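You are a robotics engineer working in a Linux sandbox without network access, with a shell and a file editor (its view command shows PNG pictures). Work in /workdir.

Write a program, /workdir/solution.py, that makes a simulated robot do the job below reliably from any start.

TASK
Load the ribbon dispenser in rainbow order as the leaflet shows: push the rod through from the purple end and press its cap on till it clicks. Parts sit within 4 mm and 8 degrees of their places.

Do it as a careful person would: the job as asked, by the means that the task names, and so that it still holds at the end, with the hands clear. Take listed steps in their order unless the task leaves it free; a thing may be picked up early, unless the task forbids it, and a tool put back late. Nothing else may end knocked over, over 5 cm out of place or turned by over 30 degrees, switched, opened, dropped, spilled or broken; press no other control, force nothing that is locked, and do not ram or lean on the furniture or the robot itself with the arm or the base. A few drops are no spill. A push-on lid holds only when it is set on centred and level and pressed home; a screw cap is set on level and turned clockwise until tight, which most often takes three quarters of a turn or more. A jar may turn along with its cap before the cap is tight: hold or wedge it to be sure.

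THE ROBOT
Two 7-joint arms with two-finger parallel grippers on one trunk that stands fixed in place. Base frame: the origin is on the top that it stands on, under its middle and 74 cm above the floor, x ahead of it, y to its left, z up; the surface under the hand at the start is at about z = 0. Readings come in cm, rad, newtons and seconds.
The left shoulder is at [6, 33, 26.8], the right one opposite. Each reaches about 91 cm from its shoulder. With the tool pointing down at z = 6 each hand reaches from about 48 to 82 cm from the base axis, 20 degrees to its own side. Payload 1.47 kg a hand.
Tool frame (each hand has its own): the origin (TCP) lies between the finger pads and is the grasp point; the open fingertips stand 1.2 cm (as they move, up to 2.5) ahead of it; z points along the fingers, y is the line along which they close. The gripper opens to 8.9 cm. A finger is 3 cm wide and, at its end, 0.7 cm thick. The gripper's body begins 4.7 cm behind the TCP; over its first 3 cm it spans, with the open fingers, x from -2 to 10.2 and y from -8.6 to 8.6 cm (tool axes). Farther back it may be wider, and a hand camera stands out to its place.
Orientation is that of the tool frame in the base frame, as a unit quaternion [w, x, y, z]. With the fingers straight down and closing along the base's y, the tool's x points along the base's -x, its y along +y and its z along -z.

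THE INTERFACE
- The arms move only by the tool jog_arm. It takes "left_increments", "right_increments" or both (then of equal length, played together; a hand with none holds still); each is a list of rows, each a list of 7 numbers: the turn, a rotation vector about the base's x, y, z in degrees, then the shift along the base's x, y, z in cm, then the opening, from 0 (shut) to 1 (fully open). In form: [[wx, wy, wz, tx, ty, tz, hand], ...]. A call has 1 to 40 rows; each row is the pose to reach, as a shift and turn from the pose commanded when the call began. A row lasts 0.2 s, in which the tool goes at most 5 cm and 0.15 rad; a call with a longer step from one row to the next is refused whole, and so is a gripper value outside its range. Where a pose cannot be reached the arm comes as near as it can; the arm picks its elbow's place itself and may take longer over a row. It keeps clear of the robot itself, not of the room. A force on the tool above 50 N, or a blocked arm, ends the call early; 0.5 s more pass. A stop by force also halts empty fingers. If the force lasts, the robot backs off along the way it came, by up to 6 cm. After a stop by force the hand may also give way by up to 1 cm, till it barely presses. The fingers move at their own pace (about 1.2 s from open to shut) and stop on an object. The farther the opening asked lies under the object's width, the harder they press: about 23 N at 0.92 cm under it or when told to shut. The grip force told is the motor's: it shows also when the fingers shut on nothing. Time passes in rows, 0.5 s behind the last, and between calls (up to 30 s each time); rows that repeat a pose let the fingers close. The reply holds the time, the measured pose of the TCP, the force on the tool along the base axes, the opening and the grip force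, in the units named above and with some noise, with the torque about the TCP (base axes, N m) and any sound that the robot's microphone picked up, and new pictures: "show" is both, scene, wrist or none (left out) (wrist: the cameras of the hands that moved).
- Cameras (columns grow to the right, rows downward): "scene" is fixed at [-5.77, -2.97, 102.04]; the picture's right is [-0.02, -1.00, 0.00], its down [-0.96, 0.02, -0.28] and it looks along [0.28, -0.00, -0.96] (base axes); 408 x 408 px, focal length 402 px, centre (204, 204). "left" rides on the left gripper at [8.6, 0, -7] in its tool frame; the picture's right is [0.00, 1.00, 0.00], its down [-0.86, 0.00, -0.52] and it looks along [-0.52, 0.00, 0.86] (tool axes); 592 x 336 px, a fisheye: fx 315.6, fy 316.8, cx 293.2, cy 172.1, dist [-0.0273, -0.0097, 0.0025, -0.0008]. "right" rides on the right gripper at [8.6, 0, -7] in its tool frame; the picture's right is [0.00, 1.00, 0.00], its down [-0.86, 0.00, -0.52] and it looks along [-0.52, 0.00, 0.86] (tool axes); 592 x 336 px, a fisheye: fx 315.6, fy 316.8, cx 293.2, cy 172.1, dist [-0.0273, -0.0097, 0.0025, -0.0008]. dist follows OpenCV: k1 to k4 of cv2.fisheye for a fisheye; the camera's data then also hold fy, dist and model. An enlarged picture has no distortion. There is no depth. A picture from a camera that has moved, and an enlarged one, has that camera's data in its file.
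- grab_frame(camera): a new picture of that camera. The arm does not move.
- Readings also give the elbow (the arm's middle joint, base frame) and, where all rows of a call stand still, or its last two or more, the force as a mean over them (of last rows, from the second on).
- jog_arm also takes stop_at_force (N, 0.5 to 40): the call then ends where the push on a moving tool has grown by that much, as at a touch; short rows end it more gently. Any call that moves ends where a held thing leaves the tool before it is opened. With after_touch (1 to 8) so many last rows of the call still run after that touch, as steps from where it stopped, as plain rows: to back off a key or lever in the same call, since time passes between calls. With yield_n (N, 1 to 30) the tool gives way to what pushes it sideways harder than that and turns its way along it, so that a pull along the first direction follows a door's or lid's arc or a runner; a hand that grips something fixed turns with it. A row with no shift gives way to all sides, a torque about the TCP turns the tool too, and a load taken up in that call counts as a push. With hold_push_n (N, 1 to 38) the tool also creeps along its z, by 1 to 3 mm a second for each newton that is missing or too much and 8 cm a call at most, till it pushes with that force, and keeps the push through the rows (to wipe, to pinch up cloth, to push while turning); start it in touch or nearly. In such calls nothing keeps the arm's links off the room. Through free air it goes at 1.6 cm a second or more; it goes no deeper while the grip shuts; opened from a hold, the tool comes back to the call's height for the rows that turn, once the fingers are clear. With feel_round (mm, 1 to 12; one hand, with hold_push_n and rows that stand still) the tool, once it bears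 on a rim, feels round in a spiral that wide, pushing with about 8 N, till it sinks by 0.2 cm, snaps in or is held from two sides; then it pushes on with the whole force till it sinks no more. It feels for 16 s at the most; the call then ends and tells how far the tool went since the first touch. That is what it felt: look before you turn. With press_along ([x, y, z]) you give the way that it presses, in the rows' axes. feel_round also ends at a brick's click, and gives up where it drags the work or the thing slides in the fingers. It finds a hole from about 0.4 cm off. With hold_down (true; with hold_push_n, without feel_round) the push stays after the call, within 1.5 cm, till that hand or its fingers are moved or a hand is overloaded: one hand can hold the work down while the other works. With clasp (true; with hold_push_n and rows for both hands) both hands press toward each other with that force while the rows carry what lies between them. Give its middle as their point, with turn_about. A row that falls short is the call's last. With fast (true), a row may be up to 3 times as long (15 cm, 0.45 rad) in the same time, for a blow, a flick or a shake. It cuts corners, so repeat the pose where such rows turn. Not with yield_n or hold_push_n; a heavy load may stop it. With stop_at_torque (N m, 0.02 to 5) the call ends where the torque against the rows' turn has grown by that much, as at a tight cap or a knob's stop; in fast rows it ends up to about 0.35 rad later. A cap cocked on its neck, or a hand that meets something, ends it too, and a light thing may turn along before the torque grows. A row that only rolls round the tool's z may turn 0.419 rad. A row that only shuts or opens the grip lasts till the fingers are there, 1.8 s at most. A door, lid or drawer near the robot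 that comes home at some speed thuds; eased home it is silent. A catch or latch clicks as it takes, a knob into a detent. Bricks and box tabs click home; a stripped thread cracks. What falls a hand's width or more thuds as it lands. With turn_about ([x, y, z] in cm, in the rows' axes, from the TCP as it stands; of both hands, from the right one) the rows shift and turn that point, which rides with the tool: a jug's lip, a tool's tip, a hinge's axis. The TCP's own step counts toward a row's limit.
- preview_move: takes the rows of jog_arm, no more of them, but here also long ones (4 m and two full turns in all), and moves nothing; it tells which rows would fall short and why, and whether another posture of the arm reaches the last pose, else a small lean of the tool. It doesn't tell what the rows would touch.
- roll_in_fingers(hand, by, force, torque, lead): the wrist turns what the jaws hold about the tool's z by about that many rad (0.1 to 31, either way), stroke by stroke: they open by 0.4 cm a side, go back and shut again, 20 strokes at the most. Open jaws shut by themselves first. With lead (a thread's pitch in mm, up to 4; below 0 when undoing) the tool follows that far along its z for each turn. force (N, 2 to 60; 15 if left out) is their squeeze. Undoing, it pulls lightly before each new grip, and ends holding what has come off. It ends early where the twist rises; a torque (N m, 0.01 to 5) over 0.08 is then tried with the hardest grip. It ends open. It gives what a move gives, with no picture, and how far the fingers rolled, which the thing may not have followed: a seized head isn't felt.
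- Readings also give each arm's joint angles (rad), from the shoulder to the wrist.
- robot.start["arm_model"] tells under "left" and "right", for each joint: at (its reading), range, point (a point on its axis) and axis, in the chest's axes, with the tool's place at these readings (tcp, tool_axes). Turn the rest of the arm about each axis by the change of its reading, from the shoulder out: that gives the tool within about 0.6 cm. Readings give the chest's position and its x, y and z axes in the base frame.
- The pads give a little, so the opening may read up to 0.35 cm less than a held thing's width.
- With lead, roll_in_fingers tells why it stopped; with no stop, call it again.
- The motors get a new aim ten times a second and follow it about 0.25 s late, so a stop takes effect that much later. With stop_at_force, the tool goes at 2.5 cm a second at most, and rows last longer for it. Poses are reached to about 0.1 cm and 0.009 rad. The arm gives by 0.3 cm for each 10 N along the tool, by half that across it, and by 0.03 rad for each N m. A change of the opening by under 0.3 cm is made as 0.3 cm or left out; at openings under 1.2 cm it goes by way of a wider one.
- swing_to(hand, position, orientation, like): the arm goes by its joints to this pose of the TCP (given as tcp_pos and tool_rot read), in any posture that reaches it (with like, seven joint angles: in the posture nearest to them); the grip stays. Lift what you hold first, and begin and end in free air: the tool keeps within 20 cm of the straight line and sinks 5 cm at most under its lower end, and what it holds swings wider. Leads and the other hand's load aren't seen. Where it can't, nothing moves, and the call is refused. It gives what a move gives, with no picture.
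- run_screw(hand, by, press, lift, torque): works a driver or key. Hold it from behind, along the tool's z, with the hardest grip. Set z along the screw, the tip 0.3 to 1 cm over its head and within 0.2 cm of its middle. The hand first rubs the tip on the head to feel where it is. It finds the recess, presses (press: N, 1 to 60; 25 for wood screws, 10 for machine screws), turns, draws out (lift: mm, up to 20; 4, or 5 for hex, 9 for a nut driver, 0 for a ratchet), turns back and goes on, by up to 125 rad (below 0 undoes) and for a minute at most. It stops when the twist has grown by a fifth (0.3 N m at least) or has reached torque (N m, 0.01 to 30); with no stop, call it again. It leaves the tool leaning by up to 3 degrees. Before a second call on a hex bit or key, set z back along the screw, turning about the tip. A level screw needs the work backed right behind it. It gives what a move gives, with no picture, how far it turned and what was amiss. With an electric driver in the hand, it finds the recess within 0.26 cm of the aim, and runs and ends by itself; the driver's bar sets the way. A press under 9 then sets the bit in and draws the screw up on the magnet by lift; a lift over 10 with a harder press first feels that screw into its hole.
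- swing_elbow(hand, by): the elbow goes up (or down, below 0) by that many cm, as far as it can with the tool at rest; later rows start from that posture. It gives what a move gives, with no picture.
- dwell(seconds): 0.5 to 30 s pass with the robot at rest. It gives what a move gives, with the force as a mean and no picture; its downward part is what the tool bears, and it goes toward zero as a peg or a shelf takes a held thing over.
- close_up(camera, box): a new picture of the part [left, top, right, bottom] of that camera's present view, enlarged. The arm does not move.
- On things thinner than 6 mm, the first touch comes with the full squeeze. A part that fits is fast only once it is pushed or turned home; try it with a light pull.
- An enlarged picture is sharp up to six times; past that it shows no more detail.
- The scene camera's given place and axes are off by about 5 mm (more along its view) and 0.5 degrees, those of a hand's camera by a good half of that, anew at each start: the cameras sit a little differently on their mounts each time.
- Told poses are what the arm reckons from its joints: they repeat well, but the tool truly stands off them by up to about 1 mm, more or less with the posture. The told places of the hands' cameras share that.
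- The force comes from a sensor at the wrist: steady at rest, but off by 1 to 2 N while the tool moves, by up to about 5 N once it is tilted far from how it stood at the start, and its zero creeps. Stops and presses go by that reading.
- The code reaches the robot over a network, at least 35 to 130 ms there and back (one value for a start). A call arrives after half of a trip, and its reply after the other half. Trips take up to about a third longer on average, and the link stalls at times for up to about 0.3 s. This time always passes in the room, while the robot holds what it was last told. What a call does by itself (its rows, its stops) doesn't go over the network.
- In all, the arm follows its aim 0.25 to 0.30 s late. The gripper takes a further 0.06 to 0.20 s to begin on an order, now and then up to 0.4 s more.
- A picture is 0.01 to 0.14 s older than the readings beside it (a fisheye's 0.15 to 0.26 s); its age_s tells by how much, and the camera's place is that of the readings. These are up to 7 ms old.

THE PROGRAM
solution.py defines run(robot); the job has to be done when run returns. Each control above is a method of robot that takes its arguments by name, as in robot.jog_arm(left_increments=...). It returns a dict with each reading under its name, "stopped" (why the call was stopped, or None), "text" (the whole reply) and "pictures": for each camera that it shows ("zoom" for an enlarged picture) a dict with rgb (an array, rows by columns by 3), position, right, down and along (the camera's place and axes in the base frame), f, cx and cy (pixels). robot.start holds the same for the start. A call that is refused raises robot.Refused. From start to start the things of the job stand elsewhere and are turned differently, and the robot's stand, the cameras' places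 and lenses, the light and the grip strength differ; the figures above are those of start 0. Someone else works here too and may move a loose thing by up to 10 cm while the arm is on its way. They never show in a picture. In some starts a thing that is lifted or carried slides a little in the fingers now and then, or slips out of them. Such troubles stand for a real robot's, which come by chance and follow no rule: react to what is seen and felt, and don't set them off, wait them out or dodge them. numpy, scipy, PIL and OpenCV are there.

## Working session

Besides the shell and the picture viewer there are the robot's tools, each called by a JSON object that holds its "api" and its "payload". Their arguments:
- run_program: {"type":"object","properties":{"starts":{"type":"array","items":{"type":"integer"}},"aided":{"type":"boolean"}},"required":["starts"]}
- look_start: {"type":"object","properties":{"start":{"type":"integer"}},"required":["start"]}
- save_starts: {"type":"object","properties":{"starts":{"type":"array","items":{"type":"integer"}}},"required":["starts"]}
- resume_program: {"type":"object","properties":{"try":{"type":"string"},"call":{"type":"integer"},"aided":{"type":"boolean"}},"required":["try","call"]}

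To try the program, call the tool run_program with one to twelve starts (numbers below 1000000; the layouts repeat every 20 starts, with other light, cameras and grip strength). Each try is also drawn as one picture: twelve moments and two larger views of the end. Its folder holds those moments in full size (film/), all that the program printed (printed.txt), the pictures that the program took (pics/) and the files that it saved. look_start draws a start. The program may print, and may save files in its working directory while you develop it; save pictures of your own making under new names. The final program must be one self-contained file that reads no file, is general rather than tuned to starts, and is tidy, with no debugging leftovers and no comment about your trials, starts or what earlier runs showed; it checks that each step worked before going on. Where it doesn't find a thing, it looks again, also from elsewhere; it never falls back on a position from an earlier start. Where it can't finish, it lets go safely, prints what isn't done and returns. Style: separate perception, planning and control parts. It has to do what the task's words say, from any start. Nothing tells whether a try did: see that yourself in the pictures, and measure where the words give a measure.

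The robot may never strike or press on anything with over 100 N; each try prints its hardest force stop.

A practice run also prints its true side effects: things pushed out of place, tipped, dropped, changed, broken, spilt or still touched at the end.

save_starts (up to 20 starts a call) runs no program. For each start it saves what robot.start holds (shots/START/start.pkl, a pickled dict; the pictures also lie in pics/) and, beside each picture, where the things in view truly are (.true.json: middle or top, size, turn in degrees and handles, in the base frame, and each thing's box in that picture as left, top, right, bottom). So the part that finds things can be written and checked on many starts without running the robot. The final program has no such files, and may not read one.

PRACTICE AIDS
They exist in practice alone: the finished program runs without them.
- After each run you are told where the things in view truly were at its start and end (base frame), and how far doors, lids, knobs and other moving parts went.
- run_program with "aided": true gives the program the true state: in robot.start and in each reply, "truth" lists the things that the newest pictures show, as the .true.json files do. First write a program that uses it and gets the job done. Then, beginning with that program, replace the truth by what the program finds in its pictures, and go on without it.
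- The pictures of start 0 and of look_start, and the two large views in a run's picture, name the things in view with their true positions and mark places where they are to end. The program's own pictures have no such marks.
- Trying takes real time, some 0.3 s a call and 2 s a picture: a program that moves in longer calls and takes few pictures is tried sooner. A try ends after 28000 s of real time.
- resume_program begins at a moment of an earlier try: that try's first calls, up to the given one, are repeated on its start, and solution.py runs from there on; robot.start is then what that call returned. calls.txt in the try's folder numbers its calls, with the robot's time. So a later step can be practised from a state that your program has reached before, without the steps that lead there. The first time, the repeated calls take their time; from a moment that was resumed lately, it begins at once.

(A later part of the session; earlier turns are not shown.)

View /workdir/v/m.png

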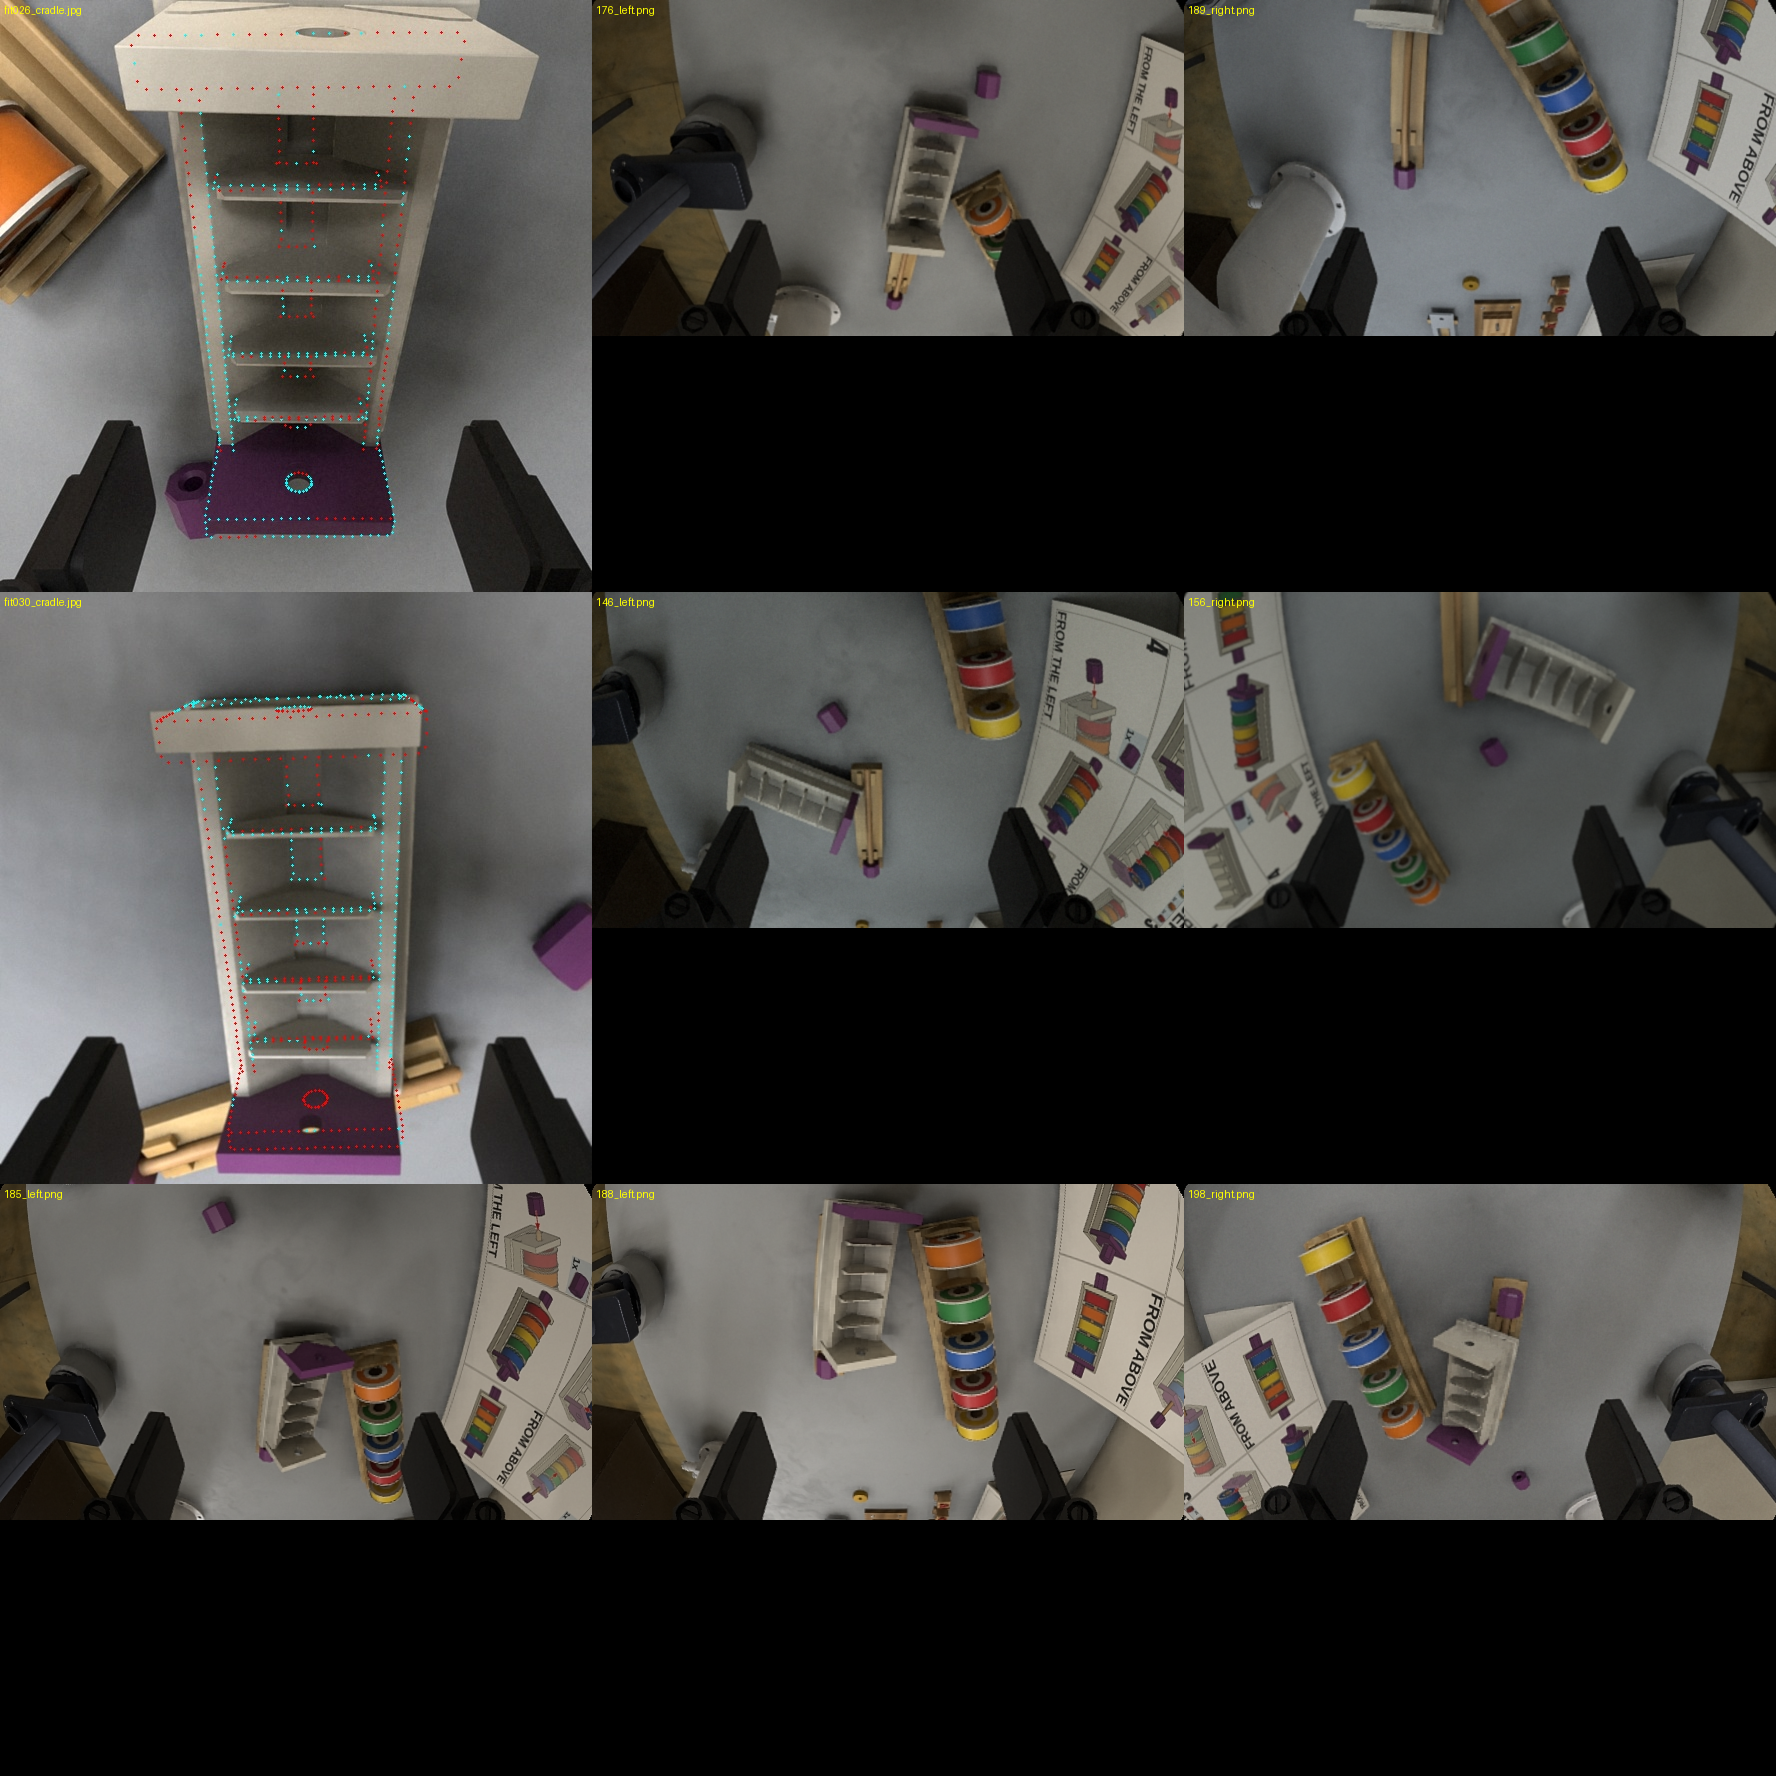

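```bash
cd /workdir && wc -l src/*.py && cat src/d_find.py
```

```text
  137 src/a_geom.py
  107 src/b_models.py
  220 src/c_view.py
  347 src/d_find.py
   85 src/e_kin.py
  322 src/f_plan.py
  153 src/g_control.py
  498 src/h_task.py
   16 src/head.py
 1885 total
# ---------------------------------------------------------------- perception: finding the parts

CELL = 0.5
GRID = np.stack(np.meshgrid(np.arange(-8, 66, CELL), np.arange(-52, 52, CELL), [0], indexing="ij"), axis=-1)[:, :, 0]
LEAST_MERIT, SURE_MERIT = 0.3, 0.42
COMPASS = np.arange(0, 360, 15).reshape(2, -1)  # headings in degrees, in two halves
# How freely a fit may shift and turn a part: in the table's axes, or in the tool's.
ON_TABLE = ((1, 1, 0.08), (0.003, 0.003, 0.2))
LOOSE = ((0.5, 0.5, 0.3), (0.02, 0.02, 0.2))
LEANING = ((0.5, 0.5, 0.5), (0.15, 0.15, 0.2))
IN_HAND = ((0.5, 0.1, 0.4), (0.005, 0.15, 0.03))


def freedom_of(spreads, pose):
    """The same in the part's own axes."""
    return np.sqrt(np.square(spreads) @ np.square(pose.R)).ravel()


def leans(name, pose):
    if name == "cradle":
        return pose.R[2, 2] < 0.9993 or pose.p[2] > 0.6
    return min(abs(abs(np.arcsin(np.clip(pose.axis[2], -1, 1))) - abs(dip)) for _, dip in LIES[name]) > 0.07


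def usual_freedom(name, pose):
    return freedom_of(LEANING if leans(name, pose) else ON_TABLE if name == "cradle" else LOOSE, pose)


def colour_of(name):
    return name if name in RAINBOW else "purple"


@functools.cache
def painted_part(name):
    """The solid that gives a part its colour."""
    return Shape([next(s for s in SHAPES[name].solids if s.colour == colour_of(name))])


def bodies(poses, but=None):
    return [(SHAPES[name], pose) for name, pose in poses.items() if name != but]


def cells(points):
    return (points - GRID[0, 0]) / CELL


def footprint(corners):
    outline = cv2.convexHull(cells(corners)[:, 1::-1].round().astype(np.int32))
    return cv2.fillConvexPoly(np.zeros(GRID.shape[:2], np.uint8), outline, 1) > 0


def around(name, pose):
    """The distance of each cell of the grid from a part's footprint."""
    return ndimage.distance_transform_edt(~footprint(pose(SHAPES[name].corners))) * CELL


def silhouette(view, bodies, colour=None):
    """1 on and close around the pixels that these bodies cover, or their solids of one colour; else 0."""
    mask = np.zeros(view.rgb.shape[:2], np.float32)
    for shape, pose in bodies:
        for solid in (solid for solid in shape.solids if colour in (None, solid.colour)):
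            cv2.fillConvexPoly(mask, cv2.convexHull(view.project(pose(solid.corners)).round().astype(np.int32)), 1)
    return cv2.dilate(mask, np.ones((9, 9)))


def bare_pixels(view):
    """The smooth stretches of the picture that have the tint of the largest one, which is table."""
    soft = np.log(cv2.GaussianBlur(view.rgb, (0, 0), 1.2) + 12)
    tint = cv2.GaussianBlur(soft - soft.mean(axis=2, keepdims=True), (0, 0), 1.2)
    rough = np.hypot(*np.gradient(soft.mean(axis=2))) + 2 * np.linalg.norm(np.gradient(tint, axis=(0, 1)), axis=(0, 3))
    labels, count = ndimage.label(ndimage.binary_opening(rough < 0.025, np.ones((4, 4))) & (view.clear > 0))
    sizes = np.bincount(labels.ravel())
    tints = np.column_stack([np.bincount(labels.ravel(), tint[..., k].ravel()) for k in range(3)]) / sizes[:, None]
    table = tints[1 + sizes[1:].argmax()]
    alike = (np.linalg.norm(tints - table, axis=1) < 0.02) & (sizes > 300) & (np.arange(count + 1) > 0)
    bare = alike[labels] & (np.linalg.norm(tint - table, axis=2) < 0.06)
    return cv2.dilate(bare.astype(np.float32), np.ones((5, 5)))


def bare_table(views):
    """The cells of the grid that some view shows as bare table."""
    places = [view.project(GRID) for view in views]
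    return np.any([view.holds(at) & (sample(bare_pixels(view), at) > 0.5) for view, at in zip(views, places)], axis=0)


def rising(taken):
    """A likely bound on the height of unknown things: they rise steeply from their outline, and the large ones
    lean away from the robot and have sheer sides."""
    large = ndimage.maximum_filter(ndimage.minimum_filter(taken, 21), 31) & taken
    depth = np.array(list(itertools.accumulate(large, lambda run, row: (run + 1.0) * row)))
    depth = np.maximum(large * ndimage.maximum_filter1d(depth, 9, axis=1), ndimage.distance_transform_edt(taken))
    return np.clip(1.8 * CELL * depth, 2.4, 27.5)


def clutter(views, bare, known, ceiling):
    """The height of whatever else stands on the table, as far as no ceiling is known for it. What lies only close
    beside a known part is its shadow."""
    seen, covered = False, False
    for view in views:
        pixels = view.project(GRID)
        shown, hidden = view.shows(pixels) > 0.5, sample(silhouette(view, bodies(known)), pixels) > 0.5
        seen, covered = seen | (shown & ~hidden), covered | (shown & hidden)
    near = np.any([np.linalg.norm(GRID - [x, y, 0], axis=-1) < radius + 2.5 for x, y, radius, _ in FIXTURES], axis=0)
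    taken = ndimage.binary_opening(~bare & (seen | ~covered) & ~near & (GRID[..., 0] > 6), np.ones((3, 3)))
    shade = np.any([around(name, pose) < 3 for name, pose in known.items()], axis=0)
    taken = ndimage.binary_dilation(taken & ~shade, np.ones((3, 3)), 6, mask=taken)
    return taken * np.where(np.isinf(ceiling), rising(taken & np.isinf(ceiling)), ceiling)


def spots(views, colour, heights, region, others):
    """The points at these heights over a region on whose colour the views agree, the surest first. The other parts
    may hide such a point, and their own colour does not count."""
    points = np.array([GRID + Z * height for height in heights])
    painted, seen = 0, 0.3
    for view in views:
        paint, pixels = view.paint(colour) * (1 - silhouette(view, others, colour)), view.project(points)
        painted = painted + view.shows(pixels) * sample(paint, pixels)
        seen = seen + view.shows(pixels) * sample(np.maximum(paint, 1 - silhouette(view, others)), pixels)
    blur, least = (2.6, 0.12) if colour in RAINBOW else (1, 0.3)  # a spool's face shows its colour as a ring
    shares = ndimage.gaussian_filter(painted / seen, (0, blur, blur))
    peaks = (shares == ndimage.maximum_filter(shares, 7)) & (shares > least) & region
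    return points[peaks][np.argsort(-shares[peaks])]


def likeness(name, shape, pose, views, others, shifts=np.zeros((1, 3))):
    """For each shift of the part, how well its colour as the model has it covers that in the views: 0 to 1."""
    part, common, joint = painted_part(name), 0, 30
    lattice = np.mgrid[-1:1:21j, -1:1:21j].reshape(2, -1).T
    for view in views:
        middle = view.project(pose(part.middle))
        pixels = middle + lattice * 1.2 * part.radius * view.pixels_per_cm(pose(part.middle))
        pixels = pixels[view.shows(pixels) > 0.5]
        depth, colour = cast([(shape, pose)], view.pose.p, view.rays(pixels))
        nearest, its_colour = cast(others, view.pose.p, view.rays(pixels))
        telling = np.where(np.isinf(depth), its_colour != colour_of(name), depth < nearest)
        if telling.any():
            meant = colour[telling] == colour_of(name)
            moved = pixels[telling] + (view.project(pose(part.middle) + shifts) - middle)[:, None]
            paint = sample(view.paint(colour_of(name)), moved)
            common, joint = common + paint @ meant, joint + meant.sum() + paint @ ~meant
    return common / joint + np.zeros(len(shifts))


def rough_poses(name, shape, views, others, place, dip, headings, shifts):
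    """For each row of headings, the likeliest pose of a part whose paint lies about a place, with its likeness."""
    tipped = Pose(R=turn(Y * dip)) * Pose(-painted_part(name).middle)
    for row in np.radians(headings):
        poses = [Pose.level(place, yaw) * tipped for yaw in row]
        scores = np.array([likeness(name, shape, pose, views, others, shifts) for pose in poses])
        which, shift = np.unravel_index(scores.argmax(), scores.shape)
        yield scores.max(), poses[which].shifted(shifts[shift])


def lying_guesses(name, shape, views, others, region):
    """Rough poses of a part for each way in which it can lie."""
    part, shifts = painted_part(name), np.mgrid[-1.2:1.2:7j, -1.2:1.2:7j, 0:1].reshape(3, -1).T
    for height, dip in LIES[name]:
        lie = Pose(Z * height, turn(Y * dip))
        headings = COMPASS if name == "cradle" else [[0]] if lie.on_end else COMPASS[:1]
        top = lie(part.corners)[:, 2].max() - 0.2
        for x, y, _ in spots(views, colour_of(name), [top], region, others)[:3 * len(headings)]:
            yield from rough_poses(name, shape, views, others, [x, y, lie(part.middle)[2]], dip, headings, shifts)


def leaning_guesses(name, shape, views, others, region):
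    """Rough poses of a part that leans on something, at any height."""
    shifts = np.mgrid[-1:1:7j, -1:1:7j, -2:0.4:7j].reshape(3, -1).T
    for place in spots(views, colour_of(name), np.arange(1.5, 10), region, others)[:2 if name in RAINBOW else 5]:
        for dip in LEANS[name]:
            yield from rough_poses(name, shape, views, others, place, dip, COMPASS, shifts)


def tilted(name, pose):
    """Other guesses for a spool, whose band looks much the same if it leans a little about its top."""
    return [pose * Pose(2 * Z, turn(Y * tilt)) * Pose(-2 * Z) for tilt in (0.12, -0.12, 0.25, -0.25) if name in RAINBOW]


def wood_shares(views, pose, turns):
    """The share of wood that shows along the rod's shaft for each of these turns about its knob."""
    yaws, reach = pose.yaw + np.array(turns), np.linspace(2, ROD_REACH - 0.5, 20)[:, None]
    points = pose.p + np.column_stack([np.cos(yaws), np.sin(yaws), np.full(len(yaws), pose.axis[2])])[:, None] * reach
    wood, seen = 0, 2
    for view in views:
        pixels = view.project(points)
        shown = view.shows(pixels)
        wood, seen = wood + np.sum(shown * sample(view.paint("wood"), pixels), axis=1), seen + shown.sum(axis=1)
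    return wood / seen


def along_wood(views, pose):
    """The rod turned about its knob to each heading at which much wood shows along its shaft."""
    turns = np.radians(np.arange(0, 360, 1.5))
    shares = ndimage.gaussian_filter1d(wood_shares(views, pose, turns), 1, mode="wrap")
    peaks = (shares == ndimage.maximum_filter1d(shares, 31, mode="wrap")) & (shares > 0.45)
    return [Pose(pose.p, turn(Z * angle) @ pose.R) for angle in turns[peaks]]


def end_contrast(view, cap):
    """Which end of the cap faces the view (1, -1, or 0 for neither), and how even that face looks, from 0 to 1."""
    ring = np.array([[0, r * np.sin(a), r * np.cos(a)] for r in (0.15, 0.35, 0.55, 0.75) for a in np.arange(12) * np.pi / 6])
    for end in (1, -1):
        face = X * end * KNOB_HALF
        if end * cap.axis @ unit(view.pose.p - cap(face)) > 0.2:
            light = cv2.GaussianBlur(view.hsv[..., 2], (0, 0), 0.04 * view.pixels_per_cm(cap.p))
            dark, bright = np.percentile(sample(light, view.project(cap(face + ring))), [10, 90])
            return end, dark / (bright + 1e-3)
    return 0, 1


def cap_is_backwards(views, cap):
    """Whether the views show the hole where the cap's back should be, and the other way round."""
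    faces = [end_contrast(view, cap) for view in views if view.shows(view.project([cap.p]))[0] > 0.5]
    return sum(end * (evenness - 0.72) for end, evenness in faces) > 0


def at_home(name, pose, cradle, limits=None):
    """Whether a part is in its place in the cradle, within these limits on its distance (cm) and its axis (rad)."""
    place, (distance, angle) = cradle * home(name), limits or (0.4 if name in TRAVEL else 0.6, 0.2)
    along = pose.axis @ place.axis
    return np.linalg.norm(pose.p - place.p) < distance and (along if name == "rod" else abs(along)) > np.cos(angle)


def plausibility(name, pose, views, known):
    """Outside the cradle, wood has to show along the rod. A spool cannot reach into the cradle's body, and is more
    likely in its slot than next to it."""
    cradle = known.get("cradle")
    if name == "rod" and (cradle is None or way_to_go(name, pose, cradle) is None):
        return wood_shares(views, pose, [0])[0]
    if name not in RAINBOW or cradle is None:
        return 1
    if np.all(np.abs(cradle.inverse(pose.p)) < (WALL_OUTSIDE + 0.5, TROUGH_WIDTH / 2 + 0.5, AXLE_HEIGHT - 0.9)):
        return 0
    return 1.2 if at_home(name, pose, cradle) else 1


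def best_fit(name, shape, views, known, guesses, freedom, tries, hints=()):
    """Fits a part from the likeliest guesses and hints. Returns the best merit, from 0 to about 1, and its pose."""
    others, middle, results = bodies(known, name), painted_part(name).middle, []
    taken = [pose(painted_part(other).middle) for other, pose in known.items() if colour_of(other) == colour_of(name)]
    starts = [(score, start) for score, pose in guesses
              if all(np.linalg.norm(pose(middle) - place) > 1.8 for place in taken)
              for start in (along_wood(views, pose) if name == "rod" else [pose])]
    starts += [(likeness(name, shape, pose, views, others)[0], pose) for pose in hints]
    ranked = sorted(((score * plausibility(name, pose, views, known), pose) for score, pose in starts),
                    key=lambda pair: -pair[0])
    for score, pose in ranked[:tries * (2 if name == "rod" else 1)]:
        near = [view for view in views if view.shows(view.project(pose([middle])))[0]]
        if near and score > max(0.2, 0.6 * ranked[0][0]):
            pose, support = fit(shape, pose, near, freedom(pose), 0.9, others)
            support = np.nansum(support) / (np.isfinite(support).sum() + 0.3)
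            merit = np.sqrt(support * likeness(name, shape, pose, near, others)[0])
            results.append((merit * plausibility(name, pose, views, known), pose))
    return max(results, key=lambda pair: pair[0], default=(0, None))


def find_leaning(name, shape, views, known, guesses):
    """The same for guesses whose height is vague: the fit goes on a few times from its own result."""
    freedom = functools.partial(freedom_of, LEANING)
    results = [best_fit(name, shape, views, known, guesses, freedom, 8)]
    while len(results) < 4 and results[-1][0] > 0:
        results.append(best_fit(name, shape, views, known, (), freedom, 1, [results[-1][1]]))
    return max(results, key=lambda pair: pair[0])


def find(name, shape, views, known, region, hints=()):
    """Looks for a part in a region of the table and at the poses hinted; known holds the other parts' poses.
    Returns its pose or None."""
    scene = name, shape, views, bodies(known, name), region
    merit, pose = best_fit(name, shape, views, known, lying_guesses(*scene), functools.partial(usual_freedom, name), 4, hints)
    if merit < SURE_MERIT:
        leaning = find_leaning(name, shape, views, known, leaning_guesses(*scene))
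        merit, pose = leaning if leaning[0] > max(merit + 0.05, SURE_MERIT) else (merit, pose)
    if merit <= LEAST_MERIT:
        return None
    pose = pose * END_FOR_END if name == "cap" and cap_is_backwards(views, pose) else pose
    return pose if name == "cradle" else pose.upright


def in_rainbow_order(views, cradle):
    """Whether the views show each spool's colour in its slot."""
    poses = {"cradle": cradle, **{name: cradle * home(name) for name in RAINBOW}}
    return all(likeness(name, SHAPES[name], poses[name], views, bodies(poses, name))[0] > 0.3 for name in RAINBOW)


def way_to_go(name, pose, cradle):
    """How far the rod or the cap is short of its place if it has caught on the rod's line, else None."""
    local = (cradle * home(name)).inverse(pose.p)
    return -local[0] if np.hypot(*local[1:]) < 0.8 and -0.7 < -local[0] < TRAVEL[name] + 0.3 else None


class World:
    """What is known of the table: the poses of the loose parts, what sits in the cradle, and the height of all else."""

    def __init__(self):
        self.poses, self.seated, self.clutter = {}, (), np.zeros(GRID.shape[:2])
        self.ceiling = np.full(GRID.shape[:2], np.inf)

    @property
    def missing(self):
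        return [name for name in SHAPES if name not in (*self.poses, *self.seated)]

    def shape(self, name):
        return loaded_cradle(self.seated) if name == "cradle" else SHAPES[name]

    def bodies(self, but=None):
        return [(self.shape(name), pose) for name, pose in self.poses.items() if name != but]

    def seat(self, name):
        self.poses.pop(name, None)
        self.seated = tuple(other for other in SHAPES if other in (*self.seated, name))

    def unseat(self, name):
        self.seated = tuple(other for other in self.seated if other != name)
        self.poses[name] = self.poses["cradle"] * home(name)

    def caught(self, name):
        """Whether the rod or the cap hangs part of the way in."""
        return (name in TRAVEL and {name, "cradle"} <= self.poses.keys()
                and way_to_go(name, self.poses[name], self.poses["cradle"]) is not None)

    def on_a_rest(self, name):
        return (name in (*RAINBOW, "rod") and name in self.poses and not leans(name, self.poses[name])
                and abs(self.poses[name].p[2] - LIES[name][0][0]) < 0.45)

    def survey(self, views):
        """Finds all parts anew; earlier poses only serve as hints."""
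        bare, found = bare_table(views), {}
        tall = ndimage.binary_dilation(self.clutter > 8, iterations=6)  # the leaflet has pictures of the parts
        region = (ndimage.distance_transform_edt(~bare) * CELL < 5) & (GRID[..., 0] > 3) & ~tall
        for name in SHAPES:
            hints, expected = [self.poses[name]] if name in self.poses else [], {}
            if "cradle" in found:
                hints += [found["cradle"] * home(name) * Pose(-X * short) for short in np.arange(TRAVEL.get(name, 1))]
                expected = {other: found["cradle"] * home(other) for other in self.seated if other != name}
            pose = find(name, self.shape(name), views, {**expected, **found}, region, hints)
            if pose is not None:
                found[name] = pose
        self.poses, self.seated = dict(found), ()
        for name in filter(self.caught, found):
            self.poses[name] = found["cradle"] * home(name) * Pose(-X * way_to_go(name, found[name], found["cradle"]))
        for name in found.keys() - {"cradle"} if "cradle" in found else ():
            if at_home(name, self.poses[name], found["cradle"]):
                self.seat(name)
        for name in filter(self.on_a_rest, found):
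            self.ceiling[(around(name, found[name]) < 3) & np.isinf(self.ceiling)] = LIES[name][0][0] - 0.4
        unsupported = {name: pose for name, pose in found.items() if not self.on_a_rest(name)}
        self.clutter = clutter(views, bare, unsupported, self.ceiling)
```

```bash
cd /workdir && cat src/h_task.py
```

```text
# ---------------------------------------------------------------- control: looking and handling

# Where a hand takes pictures, as x, y to its own side, and whether its camera looks inward (1) or outward (-1).
SURVEY_PLACES = ((33, 29, 1), (30, 14, 1), (33, 0, 1))
SEARCH_PLACES = ((48, 18, 1), (46, 22, -1), (30, 18, -1), (20, 6, 1))


class Handler:
    """Looks at the parts, takes them and lays them down."""

    def __init__(self, robot):
        self.rig, self.world = Rig(robot), World()

    def check_stop(self, arm, goal, stopped):
        """A move may only be stopped by a touch just before its goal. A goal is barred after a hard stop or after
        two touches."""
        touched = "as was asked" in (stopped or "")
        if stopped and not (touched and arm.pose.apart(goal)[0] < 0.25):
            arm.setbacks += [goal] * (1 if touched else 0 if "left the tool" in stopped else 2)
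            raise (Blocked if arm.barred_from(goal) else Trouble)("the %s hand was %s" % (arm.hand, stopped))

    def move(self, arm, goal, **options):
        """A straight move that has to get to its goal."""
        self.check_stop(arm, goal, arm.jog(goal, **options))
        if arm.pose.apart(goal)[0] > 0.6:
            arm.aim = arm.pose
            arm.setbacks += [goal] * 2
            raise NoWay("the %s hand falls short of its goal" % arm.hand)

    def swing(self, arm, goal, onward):
        route = plan_route(arm, goal, Space(self.world), onward)
        if route is None:
            raise NoWay("the %s hand has no free way" % arm.hand)
        for pose, joints in route:
            self.check_stop(arm, goal, arm.swing(pose, joints))

    def travel(self, arm, goal, onward=None):
        """Up from between the parts, and over them to a pose, from where it may go straight onward; tight places are
        left and entered in a straight line."""
        if arm.aim.p[2] < HOVER - 0.5:
            self.move(arm, hovering(arm.aim))
        try:
            self.swing(arm, goal, onward)
        except NoWay:
            arm.setbacks += [goal] * 2
            self.move(arm, more_in_the_open(arm.aim))
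            self.swing(arm, more_in_the_open(goal), onward or goal)
            del arm.setbacks[-2:]
        self.move(arm, goal)

    def park(self, *arms):
        for arm in sorted(arms, key=lambda arm: arm.side * arm.aim.p[1]):
            if arm.aim.apart(arm.kinematics.parked)[0] > 1:
                self.travel(arm, arm.kinematics.parked)

    def pictures(self, places):
        """Each hand in turn passes over its half of the table and takes pictures."""
        self.park(*self.rig.arms)
        views = []
        for arm in self.rig.arms:
            arm.fingers(FULL_GAP)
            for x, y, inward in places:
                with contextlib.suppress(NoWay):
                    self.travel(arm, pointing_down([x, arm.side * y, 25], inward * arm.side * np.pi / 2))
                if not arm.camera.calibrated:
                    arm.camera.calibrate()
                views.append(arm.camera.picture())
            self.park(arm)
        return views

    def survey(self):
        views = self.pictures(SURVEY_PLACES)
        self.world.survey(views)
        if self.world.missing:
            self.world.survey(views + self.pictures(SEARCH_PLACES))
        if self.world.missing:
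            raise Trouble("not found: " + ", ".join(self.world.missing))

    def loads(self, but=None):
        return [(arm.load.shape, arm.pose * arm.load.pose) for arm in self.rig.arms if arm.load and arm is not but]

    def snap(self, arm, shape, pose):
        return arm.camera.close_up(pose(shape.middle + (shape.corners - shape.middle) * (1 + 1.2 / shape.radius)))

    def measure(self, name, shape, guesses, views, freedom, slack, others):
        """Fits a part to close views, from each guess in turn till one is borne out well. Returns the pose and how
        well the worst view bears it out."""
        def starts():
            yield guesses[0], slack
            yield vote(shape, guesses[0], views, freedom, 0.8, others), 0.25
            yield from ((guess, slack) for guess in guesses[1:])

        best, pose = 0.38, None
        for guess, its_slack in starts():
            fitted, support = fit(shape, guess, views, freedom, its_slack, others)
            if np.nan_to_num(support).min() > best:
                best, pose = np.nan_to_num(support).min(), fitted
            if best > 0.7:
                break
        if pose is None:
            raise Trouble("the %s is not as expected" % name)
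        return pose, best

    def look_at(self, arm, name, slack=0.7, views=None):
        """Measures a loose part anew from close by."""
        shape, pose = self.world.shape(name), self.world.poses[name]
        if name == "cradle" and not leans(name, pose):
            pose = Pose.level(pose.p * [1, 1, 0], pose.yaw)
        views, others = views or [self.snap(arm, shape, pose)], self.world.bodies(name) + self.loads()
        guesses = [pose * Pose(shift) for shift in (0 * X, 0.5 * X, -0.5 * X, 0.6 * Y, -0.6 * Y)] + tilted(name, pose)
        freedom = usual_freedom(name, pose)
        pose, _ = self.measure(name, shape, guesses, views, freedom, slack, others)
        if name == "cap" and cap_is_backwards(views, pose):
            pose, _ = self.measure(name, shape, [pose * END_FOR_END], views, freedom, 0.3, others)
        self.world.poses[name] = pose
        return pose

    def look_at_load(self, arm, views=None):
        """Measures how the part now sits in the fingers. Returns how sure that is."""
        name, shape, pose, _, _ = arm.load
        if not arm.holding:
            raise Trouble("the %s has slipped out" % name)
        views, others = views or [self.snap(arm, shape, arm.pose * pose)], self.world.bodies() + self.loads(arm)
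        guesses = [arm.pose * pose.shifted(slide) for slide in (0, 0.6 * Z, -0.6 * Z, 0.6 * X, -0.6 * X)]
        guesses += tilted(name, arm.pose * pose)
        pose, support = self.measure(name, shape, guesses, views, freedom_of(IN_HAND, pose), 0.7, others)
        arm.load = arm.load._replace(pose=arm.pose.inverse * pose)
        return support

    def follow_load(self, arm):
        """The same where the last measurement will do if the picture tells too little."""
        try:
            self.look_at_load(arm)
        except Trouble:
            if not arm.holding:
                raise

    def approach(self, name, transfer):
        """Brings the open hand over a part. Returns whether the part lies as was planned for."""
        arm, self.world.poses[name], grip, _ = transfer
        self.park(arm.other)
        arm.fingers(opening_for(grip.width))
        self.travel(arm, hovering(transfer.pose * grip.tool))
        return self.look_at(arm, name).axis @ transfer.pose.axis > 0.99

    def grasp(self, name, arm, grip):
        planned = self.world.poses[name] * grip.tool
        top = self.world.poses[name](self.world.shape(name).corners)[:, 2].max()
        up = Z - planned.R[2, 1] * planned.R[:, 1]  # as steeply as the fingers can pass the part's sides
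        above = up / up[2] * (top + 1.5 - planned(hand_shape(grip.width).corners)[:, 2].min())
        self.move(arm, planned.shifted(above))
        tool = self.look_at(arm, name, 0.4) * grip.tool
        if tool.apart(planned)[1] > 0.3:
            raise Trouble("the %s lies otherwise than it seemed" % name)
        self.move(arm, tool.shifted(above))
        self.move(arm, tool, stop_at_force=5)
        arm.fingers(grip.width - 1.2)
        if not -0.5 < arm.gap - grip.width < 0.3:
            arm.fingers(opening_for(grip.width))
            raise Trouble("the fingers did not close on the %s" % name)
        origin = self.world.poses.pop(name)
        in_hand = Pose(arm.pose.inverse(origin.p) * [1, 0, 1], grip.tool.R.T)
        arm.load = Load(name, self.world.shape(name), in_hand, grip.width, origin)

    def lift(self, arm):
        self.move(arm, arm.aim.shifted(Z * 2), step=0.7)
        self.move(arm, hovering(arm.aim), step=1.5)
        self.follow_load(arm)

    def take(self, name, transfer):
        """Picks a part up if it lies as was planned for, and returns whether it does. A grip that fails is a setback."""
        try:
            if self.approach(name, transfer):
                self.grasp(name, transfer.arm, transfer.grip)
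                self.lift(transfer.arm)
        except Trouble:
            transfer.arm.setbacks.append(transfer.pose * transfer.grip.tool)
            raise
        return transfer.arm.load is not None

    def let_go(self, arm):
        name, _, pose, width, _ = arm.load
        self.world.poses[name], arm.load = arm.pose * pose, None
        arm.fingers(width + 1.1)
        self.move(arm, hovering(arm.aim), step=1.5)

    def lay_down(self, arm, goal):
        name = arm.load.name
        self.travel(arm, hovering(arm.tool_for(goal)))
        self.follow_load(arm)
        tool = arm.tool_for(goal)
        if not arm.jog(tool.shifted(Z * 0.8), stop_at_force=5):
            arm.jog(tool.shifted(Z * -0.3), step=0.1, stop_at_force=3)
        if not arm.holding or arm.pose.p[2] > tool.p[2] + 1.0:
            arm.setbacks += [tool] * 2
            raise Trouble("the %s did not come down as it should" % name)
        self.let_go(arm)
        self.world.poses[name] = goal
        self.look_at(arm, name)


# ---------------------------------------------------------------- the job

LOADING_ORDER = ("red", "blue", "orange", "green", "yellow")  # the ends first, while the fingers have room
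ROUNDS = 12  # after a trouble, the table is surveyed anew and the job taken up where it stands
HELD_PRESS, FIRM_PRESS = 23.0, 36.0  # N on the cap: through the grip, and through the shut fingers
FAILURES = (Trouble, ValueError, IndexError, cv2.error)  # a picture that shows too little may also upset a fit


class Job(Handler):
    """The steps of the leaflet."""

    def __init__(self, robot):
        super().__init__(robot)
        self.work_place, self.bad_places = None, []

    @property
    def clicked(self):
        return "snap" in self.rig.sounds or "click" in self.rig.sounds

    @property
    def cradle(self):
        return self.world.poses["cradle"]

    def carry_cradle(self):
        """Brings the cradle to the best place for the work. Returns whether there is one."""
        goals = [(cost + 3 * sum(same_place(goal, bad) for bad in self.bad_places), goal)
                 for cost, goal in work_places(self.rig, self.world)]
        transfer = plan_removal(self.rig, self.world, "cradle", working_grips("cradle"), goals)
        if transfer:
            if not self.take("cradle", transfer):
                raise Trouble("the cradle lies otherwise than it seemed")
            self.lay_down(transfer.arm, transfer.goal)
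        return bool(transfer)

    def place_cradle(self):
        """Sees to it that the cradle stands where both hands can work at its ends."""
        if self.world.caught("rod") or self.work_place and same_place(self.work_place, self.cradle):
            return
        will_do = workable(self.rig, self.world)
        if not will_do or any(same_place(self.cradle, bad) for bad in self.bad_places):
            if not self.carry_cradle() and not will_do:
                raise Trouble("the cradle cannot be brought to a place with room around it")
        self.work_place = self.cradle

    def drop_work_place(self):
        if self.work_place:
            self.bad_places.append(self.work_place)
        self.work_place = None

    def pick_up(self, name, arms, grips, goal, goal_space):
        """Takes a part so that it can go to the goal, and returns the hand; or else only makes that easier."""
        poses = alike_poses(name, self.world.poses[name])
        direct = plan_transfer(arms, poses, grips, [(0, goal)], Space(self.world, taking=name), goal_space)
        transfer = direct or plan_removal(self.rig, self.world, name, any_grips(name), free_places(self.world, name, arms[0]))
        if transfer is None:
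            beside_cradle = np.linalg.norm(poses[0].p - self.cradle.p) < 13
            raise (BadPlace if beside_cradle else Trouble)("no hand can take the %s" % name)
        if self.take(name, transfer) and not direct:
            self.lay_down(transfer.arm, transfer.goal)
        return transfer.arm if transfer.arm.load else None

    def fetch(self, name, arms, goal):
        """Gets a part into one of these hands, held so that it can go to the goal; if need be, it is first moved."""
        grips = working_grips(name, self.world.seated)
        goal_space = Space(self.world, ["cradle"] if name in RAINBOW else [], name)
        arms = [arm for arm in arms if can_put(arm, grips, goal, goal_space)]
        if not arms:
            raise BadPlace("no hand can bring the %s to its place" % name)
        for _ in range(6):
            try:
                arm = self.pick_up(name, arms, grips, goal, goal_space)
            except Blocked as trouble:  # away from the cradle, whose place is not to blame
                raise Trouble(trouble) from trouble
            if arm:
                self.check_grip(arm, look=False)
                return arm
        raise Trouble("the %s does not come to lie well" % name)

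    def check_grip(self, arm, look=True):
        if look:
            self.look_at_load(arm)
        if not still_fit(arm.load, self.world.seated):
            arm.setbacks.append(arm.tool_for(arm.load.origin))
            raise Trouble("the %s has slid in the fingers" % arm.load.name)

    def check_seated(self, arm, name):
        self.look_at(arm, "cradle", 0.4)
        self.world.poses[name] = self.cradle * home(name)
        if not at_home(name, self.look_at(arm, name, 0.4), self.cradle, (0.3, 0.1)):
            raise Trouble("the %s is not in its place" % name)
        self.world.seat(name)

    def lower_spool(self, arm, name, miss):
        """Takes aim anew and lowers a spool, by miss off its slot's middle. Returns whether it went in."""
        inward = -X * np.sign(home(name).p[0]) * (name in RAINBOW[::4])

        def tool_at(offset):
            return arm.tool_for(self.cradle * home(name).shifted(offset))

        self.move(arm, tool_at(0.4 * inward + Z * 6.2))
        self.check_grip(arm)
        self.look_at(arm, "cradle", 0.3)
        lowest = max(-0.1, lowest_fingertips(name, self.world.seated) - tool_at(0)(Z * fingertip(arm.load.width))[2])
        aim = 0.06 * inward + X * miss
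        self.move(arm, tool_at(0.4 * inward + Z * 6.2))
        if not arm.jog(tool_at(0.4 * inward + Z * 2.8), stop_at_force=5):
            self.move(arm, tool_at(aim + Z * 2.8), step=0.15)
            arm.jog(tool_at(aim + Z * lowest), step=0.2, stop_at_force=6)
        went_in = arm.pose.p[2] < tool_at(Z * (lowest + 0.45)).p[2]
        if not went_in:
            self.move(arm, arm.aim.shifted(Z * 2.5), step=1.0)
        return went_in

    def load_spool(self, name):
        arm = self.fetch(name, self.rig.arms, self.cradle * home(name))
        tool = arm.tool_for(self.cradle * home(name))
        self.travel(arm, Pose([*self.cradle.p[:2], HOVER + 0.5], tool.R), tool)
        self.look_at(arm, "cradle")
        if not any(self.lower_spool(arm, name, miss) for miss in (0, 0, 0.12, -0.12)):
            raise Trouble("the %s spool does not go into its slot" % name)
        self.let_go(arm)
        self.check_seated(arm, name)

    def back(self, arm, grip, standoff):
        """Sets the fingers down behind an end of the cradle."""
        self.travel(arm, hovering(self.cradle * grip.tool.shifted(X * standoff)))
        arm.fingers(FULL_GAP)
        self.look_at(arm, "cradle")
        arm.fingers(grip.width)
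        self.move(arm, self.cradle * grip.tool.shifted(X * standoff + Z * 4))
        self.move(arm, self.cradle * grip.tool.shifted(X * standoff), stop_at_force=5)
        arm.jog(self.cradle * grip.tool, step=0.2, stop_at_force=3)

    def line_up_rod(self, arm, helper):
        """Brings the rod's tip before its hole, as the other hand's camera sees the two from both sides."""
        self.fetch("rod", [arm], self.cradle * STARTS["rod"])
        self.travel(arm, hovering(arm.tool_for(self.cradle * STARTS["rod"])), arm.tool_for(self.cradle * home("rod")))
        self.check_grip(arm)
        helper.fingers(FULL_GAP)
        self.travel(helper, self.cradle * LOOKOUTS[0])
        self.look_at(helper, "cradle")
        self.move(arm, hovering(arm.tool_for(self.cradle * STARTS["rod"])))
        self.move(arm, arm.tool_for(self.cradle * STARTS["rod"]), stop_at_force=5)
        for lookouts in (LOOKOUTS, LOOKOUTS[::-1], LOOKOUTS):
            cradle_views, rod_views = [], []
            for lookout in lookouts:
                self.travel(helper, self.cradle * lookout)
                cradle_views.append(self.snap(helper, self.world.shape("cradle"), self.cradle))
                rod_views.append(self.snap(helper, arm.load.shape, arm.pose * arm.load.pose))
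            if not in_rainbow_order(cradle_views, self.look_at(helper, "cradle", 0.4, cradle_views)):
                raise Trouble("the spools are not in their order")
            support = self.look_at_load(arm, rod_views)
            self.move(arm, arm.tool_for(self.cradle * STARTS["rod"]))
            if support > 0.6:
                break

    def insert_rod(self):
        arm, helper = crew(self.rig, self.cradle).values()
        if self.world.caught("rod"):
            self.approach("rod", Transfer(arm, self.world.poses["rod"], working_grips("rod")[0], None))
            self.grasp("rod", arm, working_grips("rod")[0])
        else:
            self.line_up_rod(arm, helper)
        goal = arm.tool_for(self.cradle * home("rod"))
        self.back(helper, BEHIND_WALL, -0.6)
        for beyond in (0.6, 0.1):  # after a stop by force the hand gives way, and takes the rod along
            if not arm.jog(goal.shifted(-self.cradle.axis * beyond), step=0.6, stop_at_force=10):
                break
        if not arm.holding or arm.pose.apart(goal)[0] > 0.7:
            raise Trouble("the rod does not go through")
        self.move(helper, helper.aim.shifted(-self.cradle.axis * 1.5))
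        self.let_go(arm)
        self.move(helper, hovering(helper.aim))
        self.check_seated(arm, "rod")

    def squeeze(self, arm, helper, most):
        """The hands close in on cap and knob step by step till the cap clicks or the force is reached; then they
        ease off, and the one behind the knob stands clear."""
        axis, unloaded = self.cradle.axis, arm.force
        for _ in range(20):
            if (self.clicked or (unloaded - arm.force) @ axis > most
                    or self.rig.shift_both({arm: 0.15 * axis, helper: -0.15 * axis})):
                break
        self.rig.shift_both({hand: hand.pose.p - hand.aim.p for hand in self.rig.arms})
        self.move(helper, helper.aim.shifted(axis))

    def put_cap_on(self, arm, helper):
        self.fetch("cap", [arm], self.cradle * STARTS["cap"])
        self.travel(arm, hovering(arm.tool_for(self.cradle * home("cap"))), arm.tool_for(self.cradle * STARTS["cap"]))
        self.back(helper, BEHIND_KNOB, 1.0)
        self.look_at(arm, "cradle")
        self.move(arm, hovering(arm.tool_for(self.cradle * STARTS["cap"])))
        self.move(arm, arm.tool_for(self.cradle * STARTS["cap"]), stop_at_force=5)
        self.check_grip(arm)
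        self.move(arm, arm.tool_for(self.cradle * STARTS["cap"]))
        goal, self.rig.sounds = arm.tool_for(self.cradle * home("cap")), ""
        arm.jog(goal, step=0.15, stop_at_force=5)
        if not arm.holding or arm.pose.apart(goal)[0] > 0.8:
            self.move(arm, arm.tool_for(self.cradle * STARTS["cap"]))
            raise Trouble("the cap does not go onto the rod")
        try:
            self.squeeze(arm, helper, HELD_PRESS)
        finally:
            self.let_go(arm)

    def push_cap_home(self, arm, helper):
        """Presses with the shut fingers behind the cap, which bears more than a grip does."""
        self.back(helper, BEHIND_KNOB, 1.0)
        self.back(arm, BEHIND_CAP, -2.0)
        self.squeeze(arm, helper, FIRM_PRESS)
        self.move(arm, arm.aim.shifted(-self.cradle.axis))
        self.move(arm, hovering(arm.aim))
        arm.fingers(FULL_GAP)

    def press_cap(self):
        helper, arm = crew(self.rig, self.cradle).values()
        if not self.world.caught("cap"):
            self.put_cap_on(arm, helper)
        if not self.clicked:
            self.push_cap_home(arm, helper)
        self.move(helper, hovering(helper.aim))
        helper.fingers(FULL_GAP)
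        if not self.clicked:
            raise Trouble("the cap does not click")
        self.check_seated(arm, "cap")
        self.world.unseat("rod")
        self.check_seated(helper, "rod")

    def work(self):
        if "cap" in self.world.seated and not self.clicked:
            self.world.unseat("cap")
        if "cap" not in self.world.seated:
            self.place_cradle()
        for name in LOADING_ORDER:
            if name not in self.world.seated:
                self.load_spool(name)
        if "rod" not in self.world.seated:
            self.insert_rod()
        if "cap" not in self.world.seated:
            self.press_cap()

    def draw_out(self, arm):
        """Takes the held rod back out of the cradle; if it holds fast, it is let go there."""
        short = way_to_go("rod", arm.pose * arm.load.pose, self.cradle)
        if short is not None:
            goal = arm.aim.shifted(self.cradle.axis * (TRAVEL["rod"] - short + 1.5))
            if short < 8 or arm.jog(goal, step=0.6, stop_at_force=10):
                self.let_go(arm)

    def put_back(self, arm):
        """Lays the held part down where it came from, or else on a free place, or else on whatever lies below."""
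        name, origin = arm.load.name, arm.load.origin
        good_origin = (not leans(name, origin) and origin.p[2] < (3 if name in TRAVEL else AXLE_HEIGHT + 0.3)
                       and not arm.barred_from(arm.tool_for(origin)))
        for attempt in range(0 if good_origin else 1, 4):
            goal = arm.holding and (place_for_load(arm, self.world) if attempt else origin)
            if not goal:
                break
            with contextlib.suppress(Trouble):
                self.park(arm.other)
                self.lay_down(arm, goal)
        if arm.holding:
            arm.jog(Pose(arm.aim.p * [1, 1, 0], arm.aim.R), stop_at_force=3)
            self.let_go(arm)
        arm.load = None

    def free_hands(self):
        """Whatever went wrong, leaves both hands empty and parked."""
        for arm in self.rig.arms:
            if arm.holding and arm.load.name == "rod":
                self.draw_out(arm)
            if arm.load:
                self.put_back(arm)
        self.park(*self.rig.arms)

    def give_up(self):
        with contextlib.suppress(*FAILURES):
            self.free_hands()
        undone = [name for name in (*RAINBOW, "rod", "cap") if name not in self.world.seated]
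        print("Not done: putting in", ", ".join(undone or ["(all is in, but the hands may not be clear)"]))


def run(robot):
    job = Job(robot)
    for _ in range(ROUNDS):
        try:
            job.free_hands()
            job.survey()
            job.work()
            job.free_hands()
            print("The dispenser is loaded.")
            return
        except FAILURES as trouble:
            print("Trouble: %s." % trouble)
            if isinstance(trouble, (Blocked, BadPlace)):
                job.drop_work_place()
    job.give_up()
```

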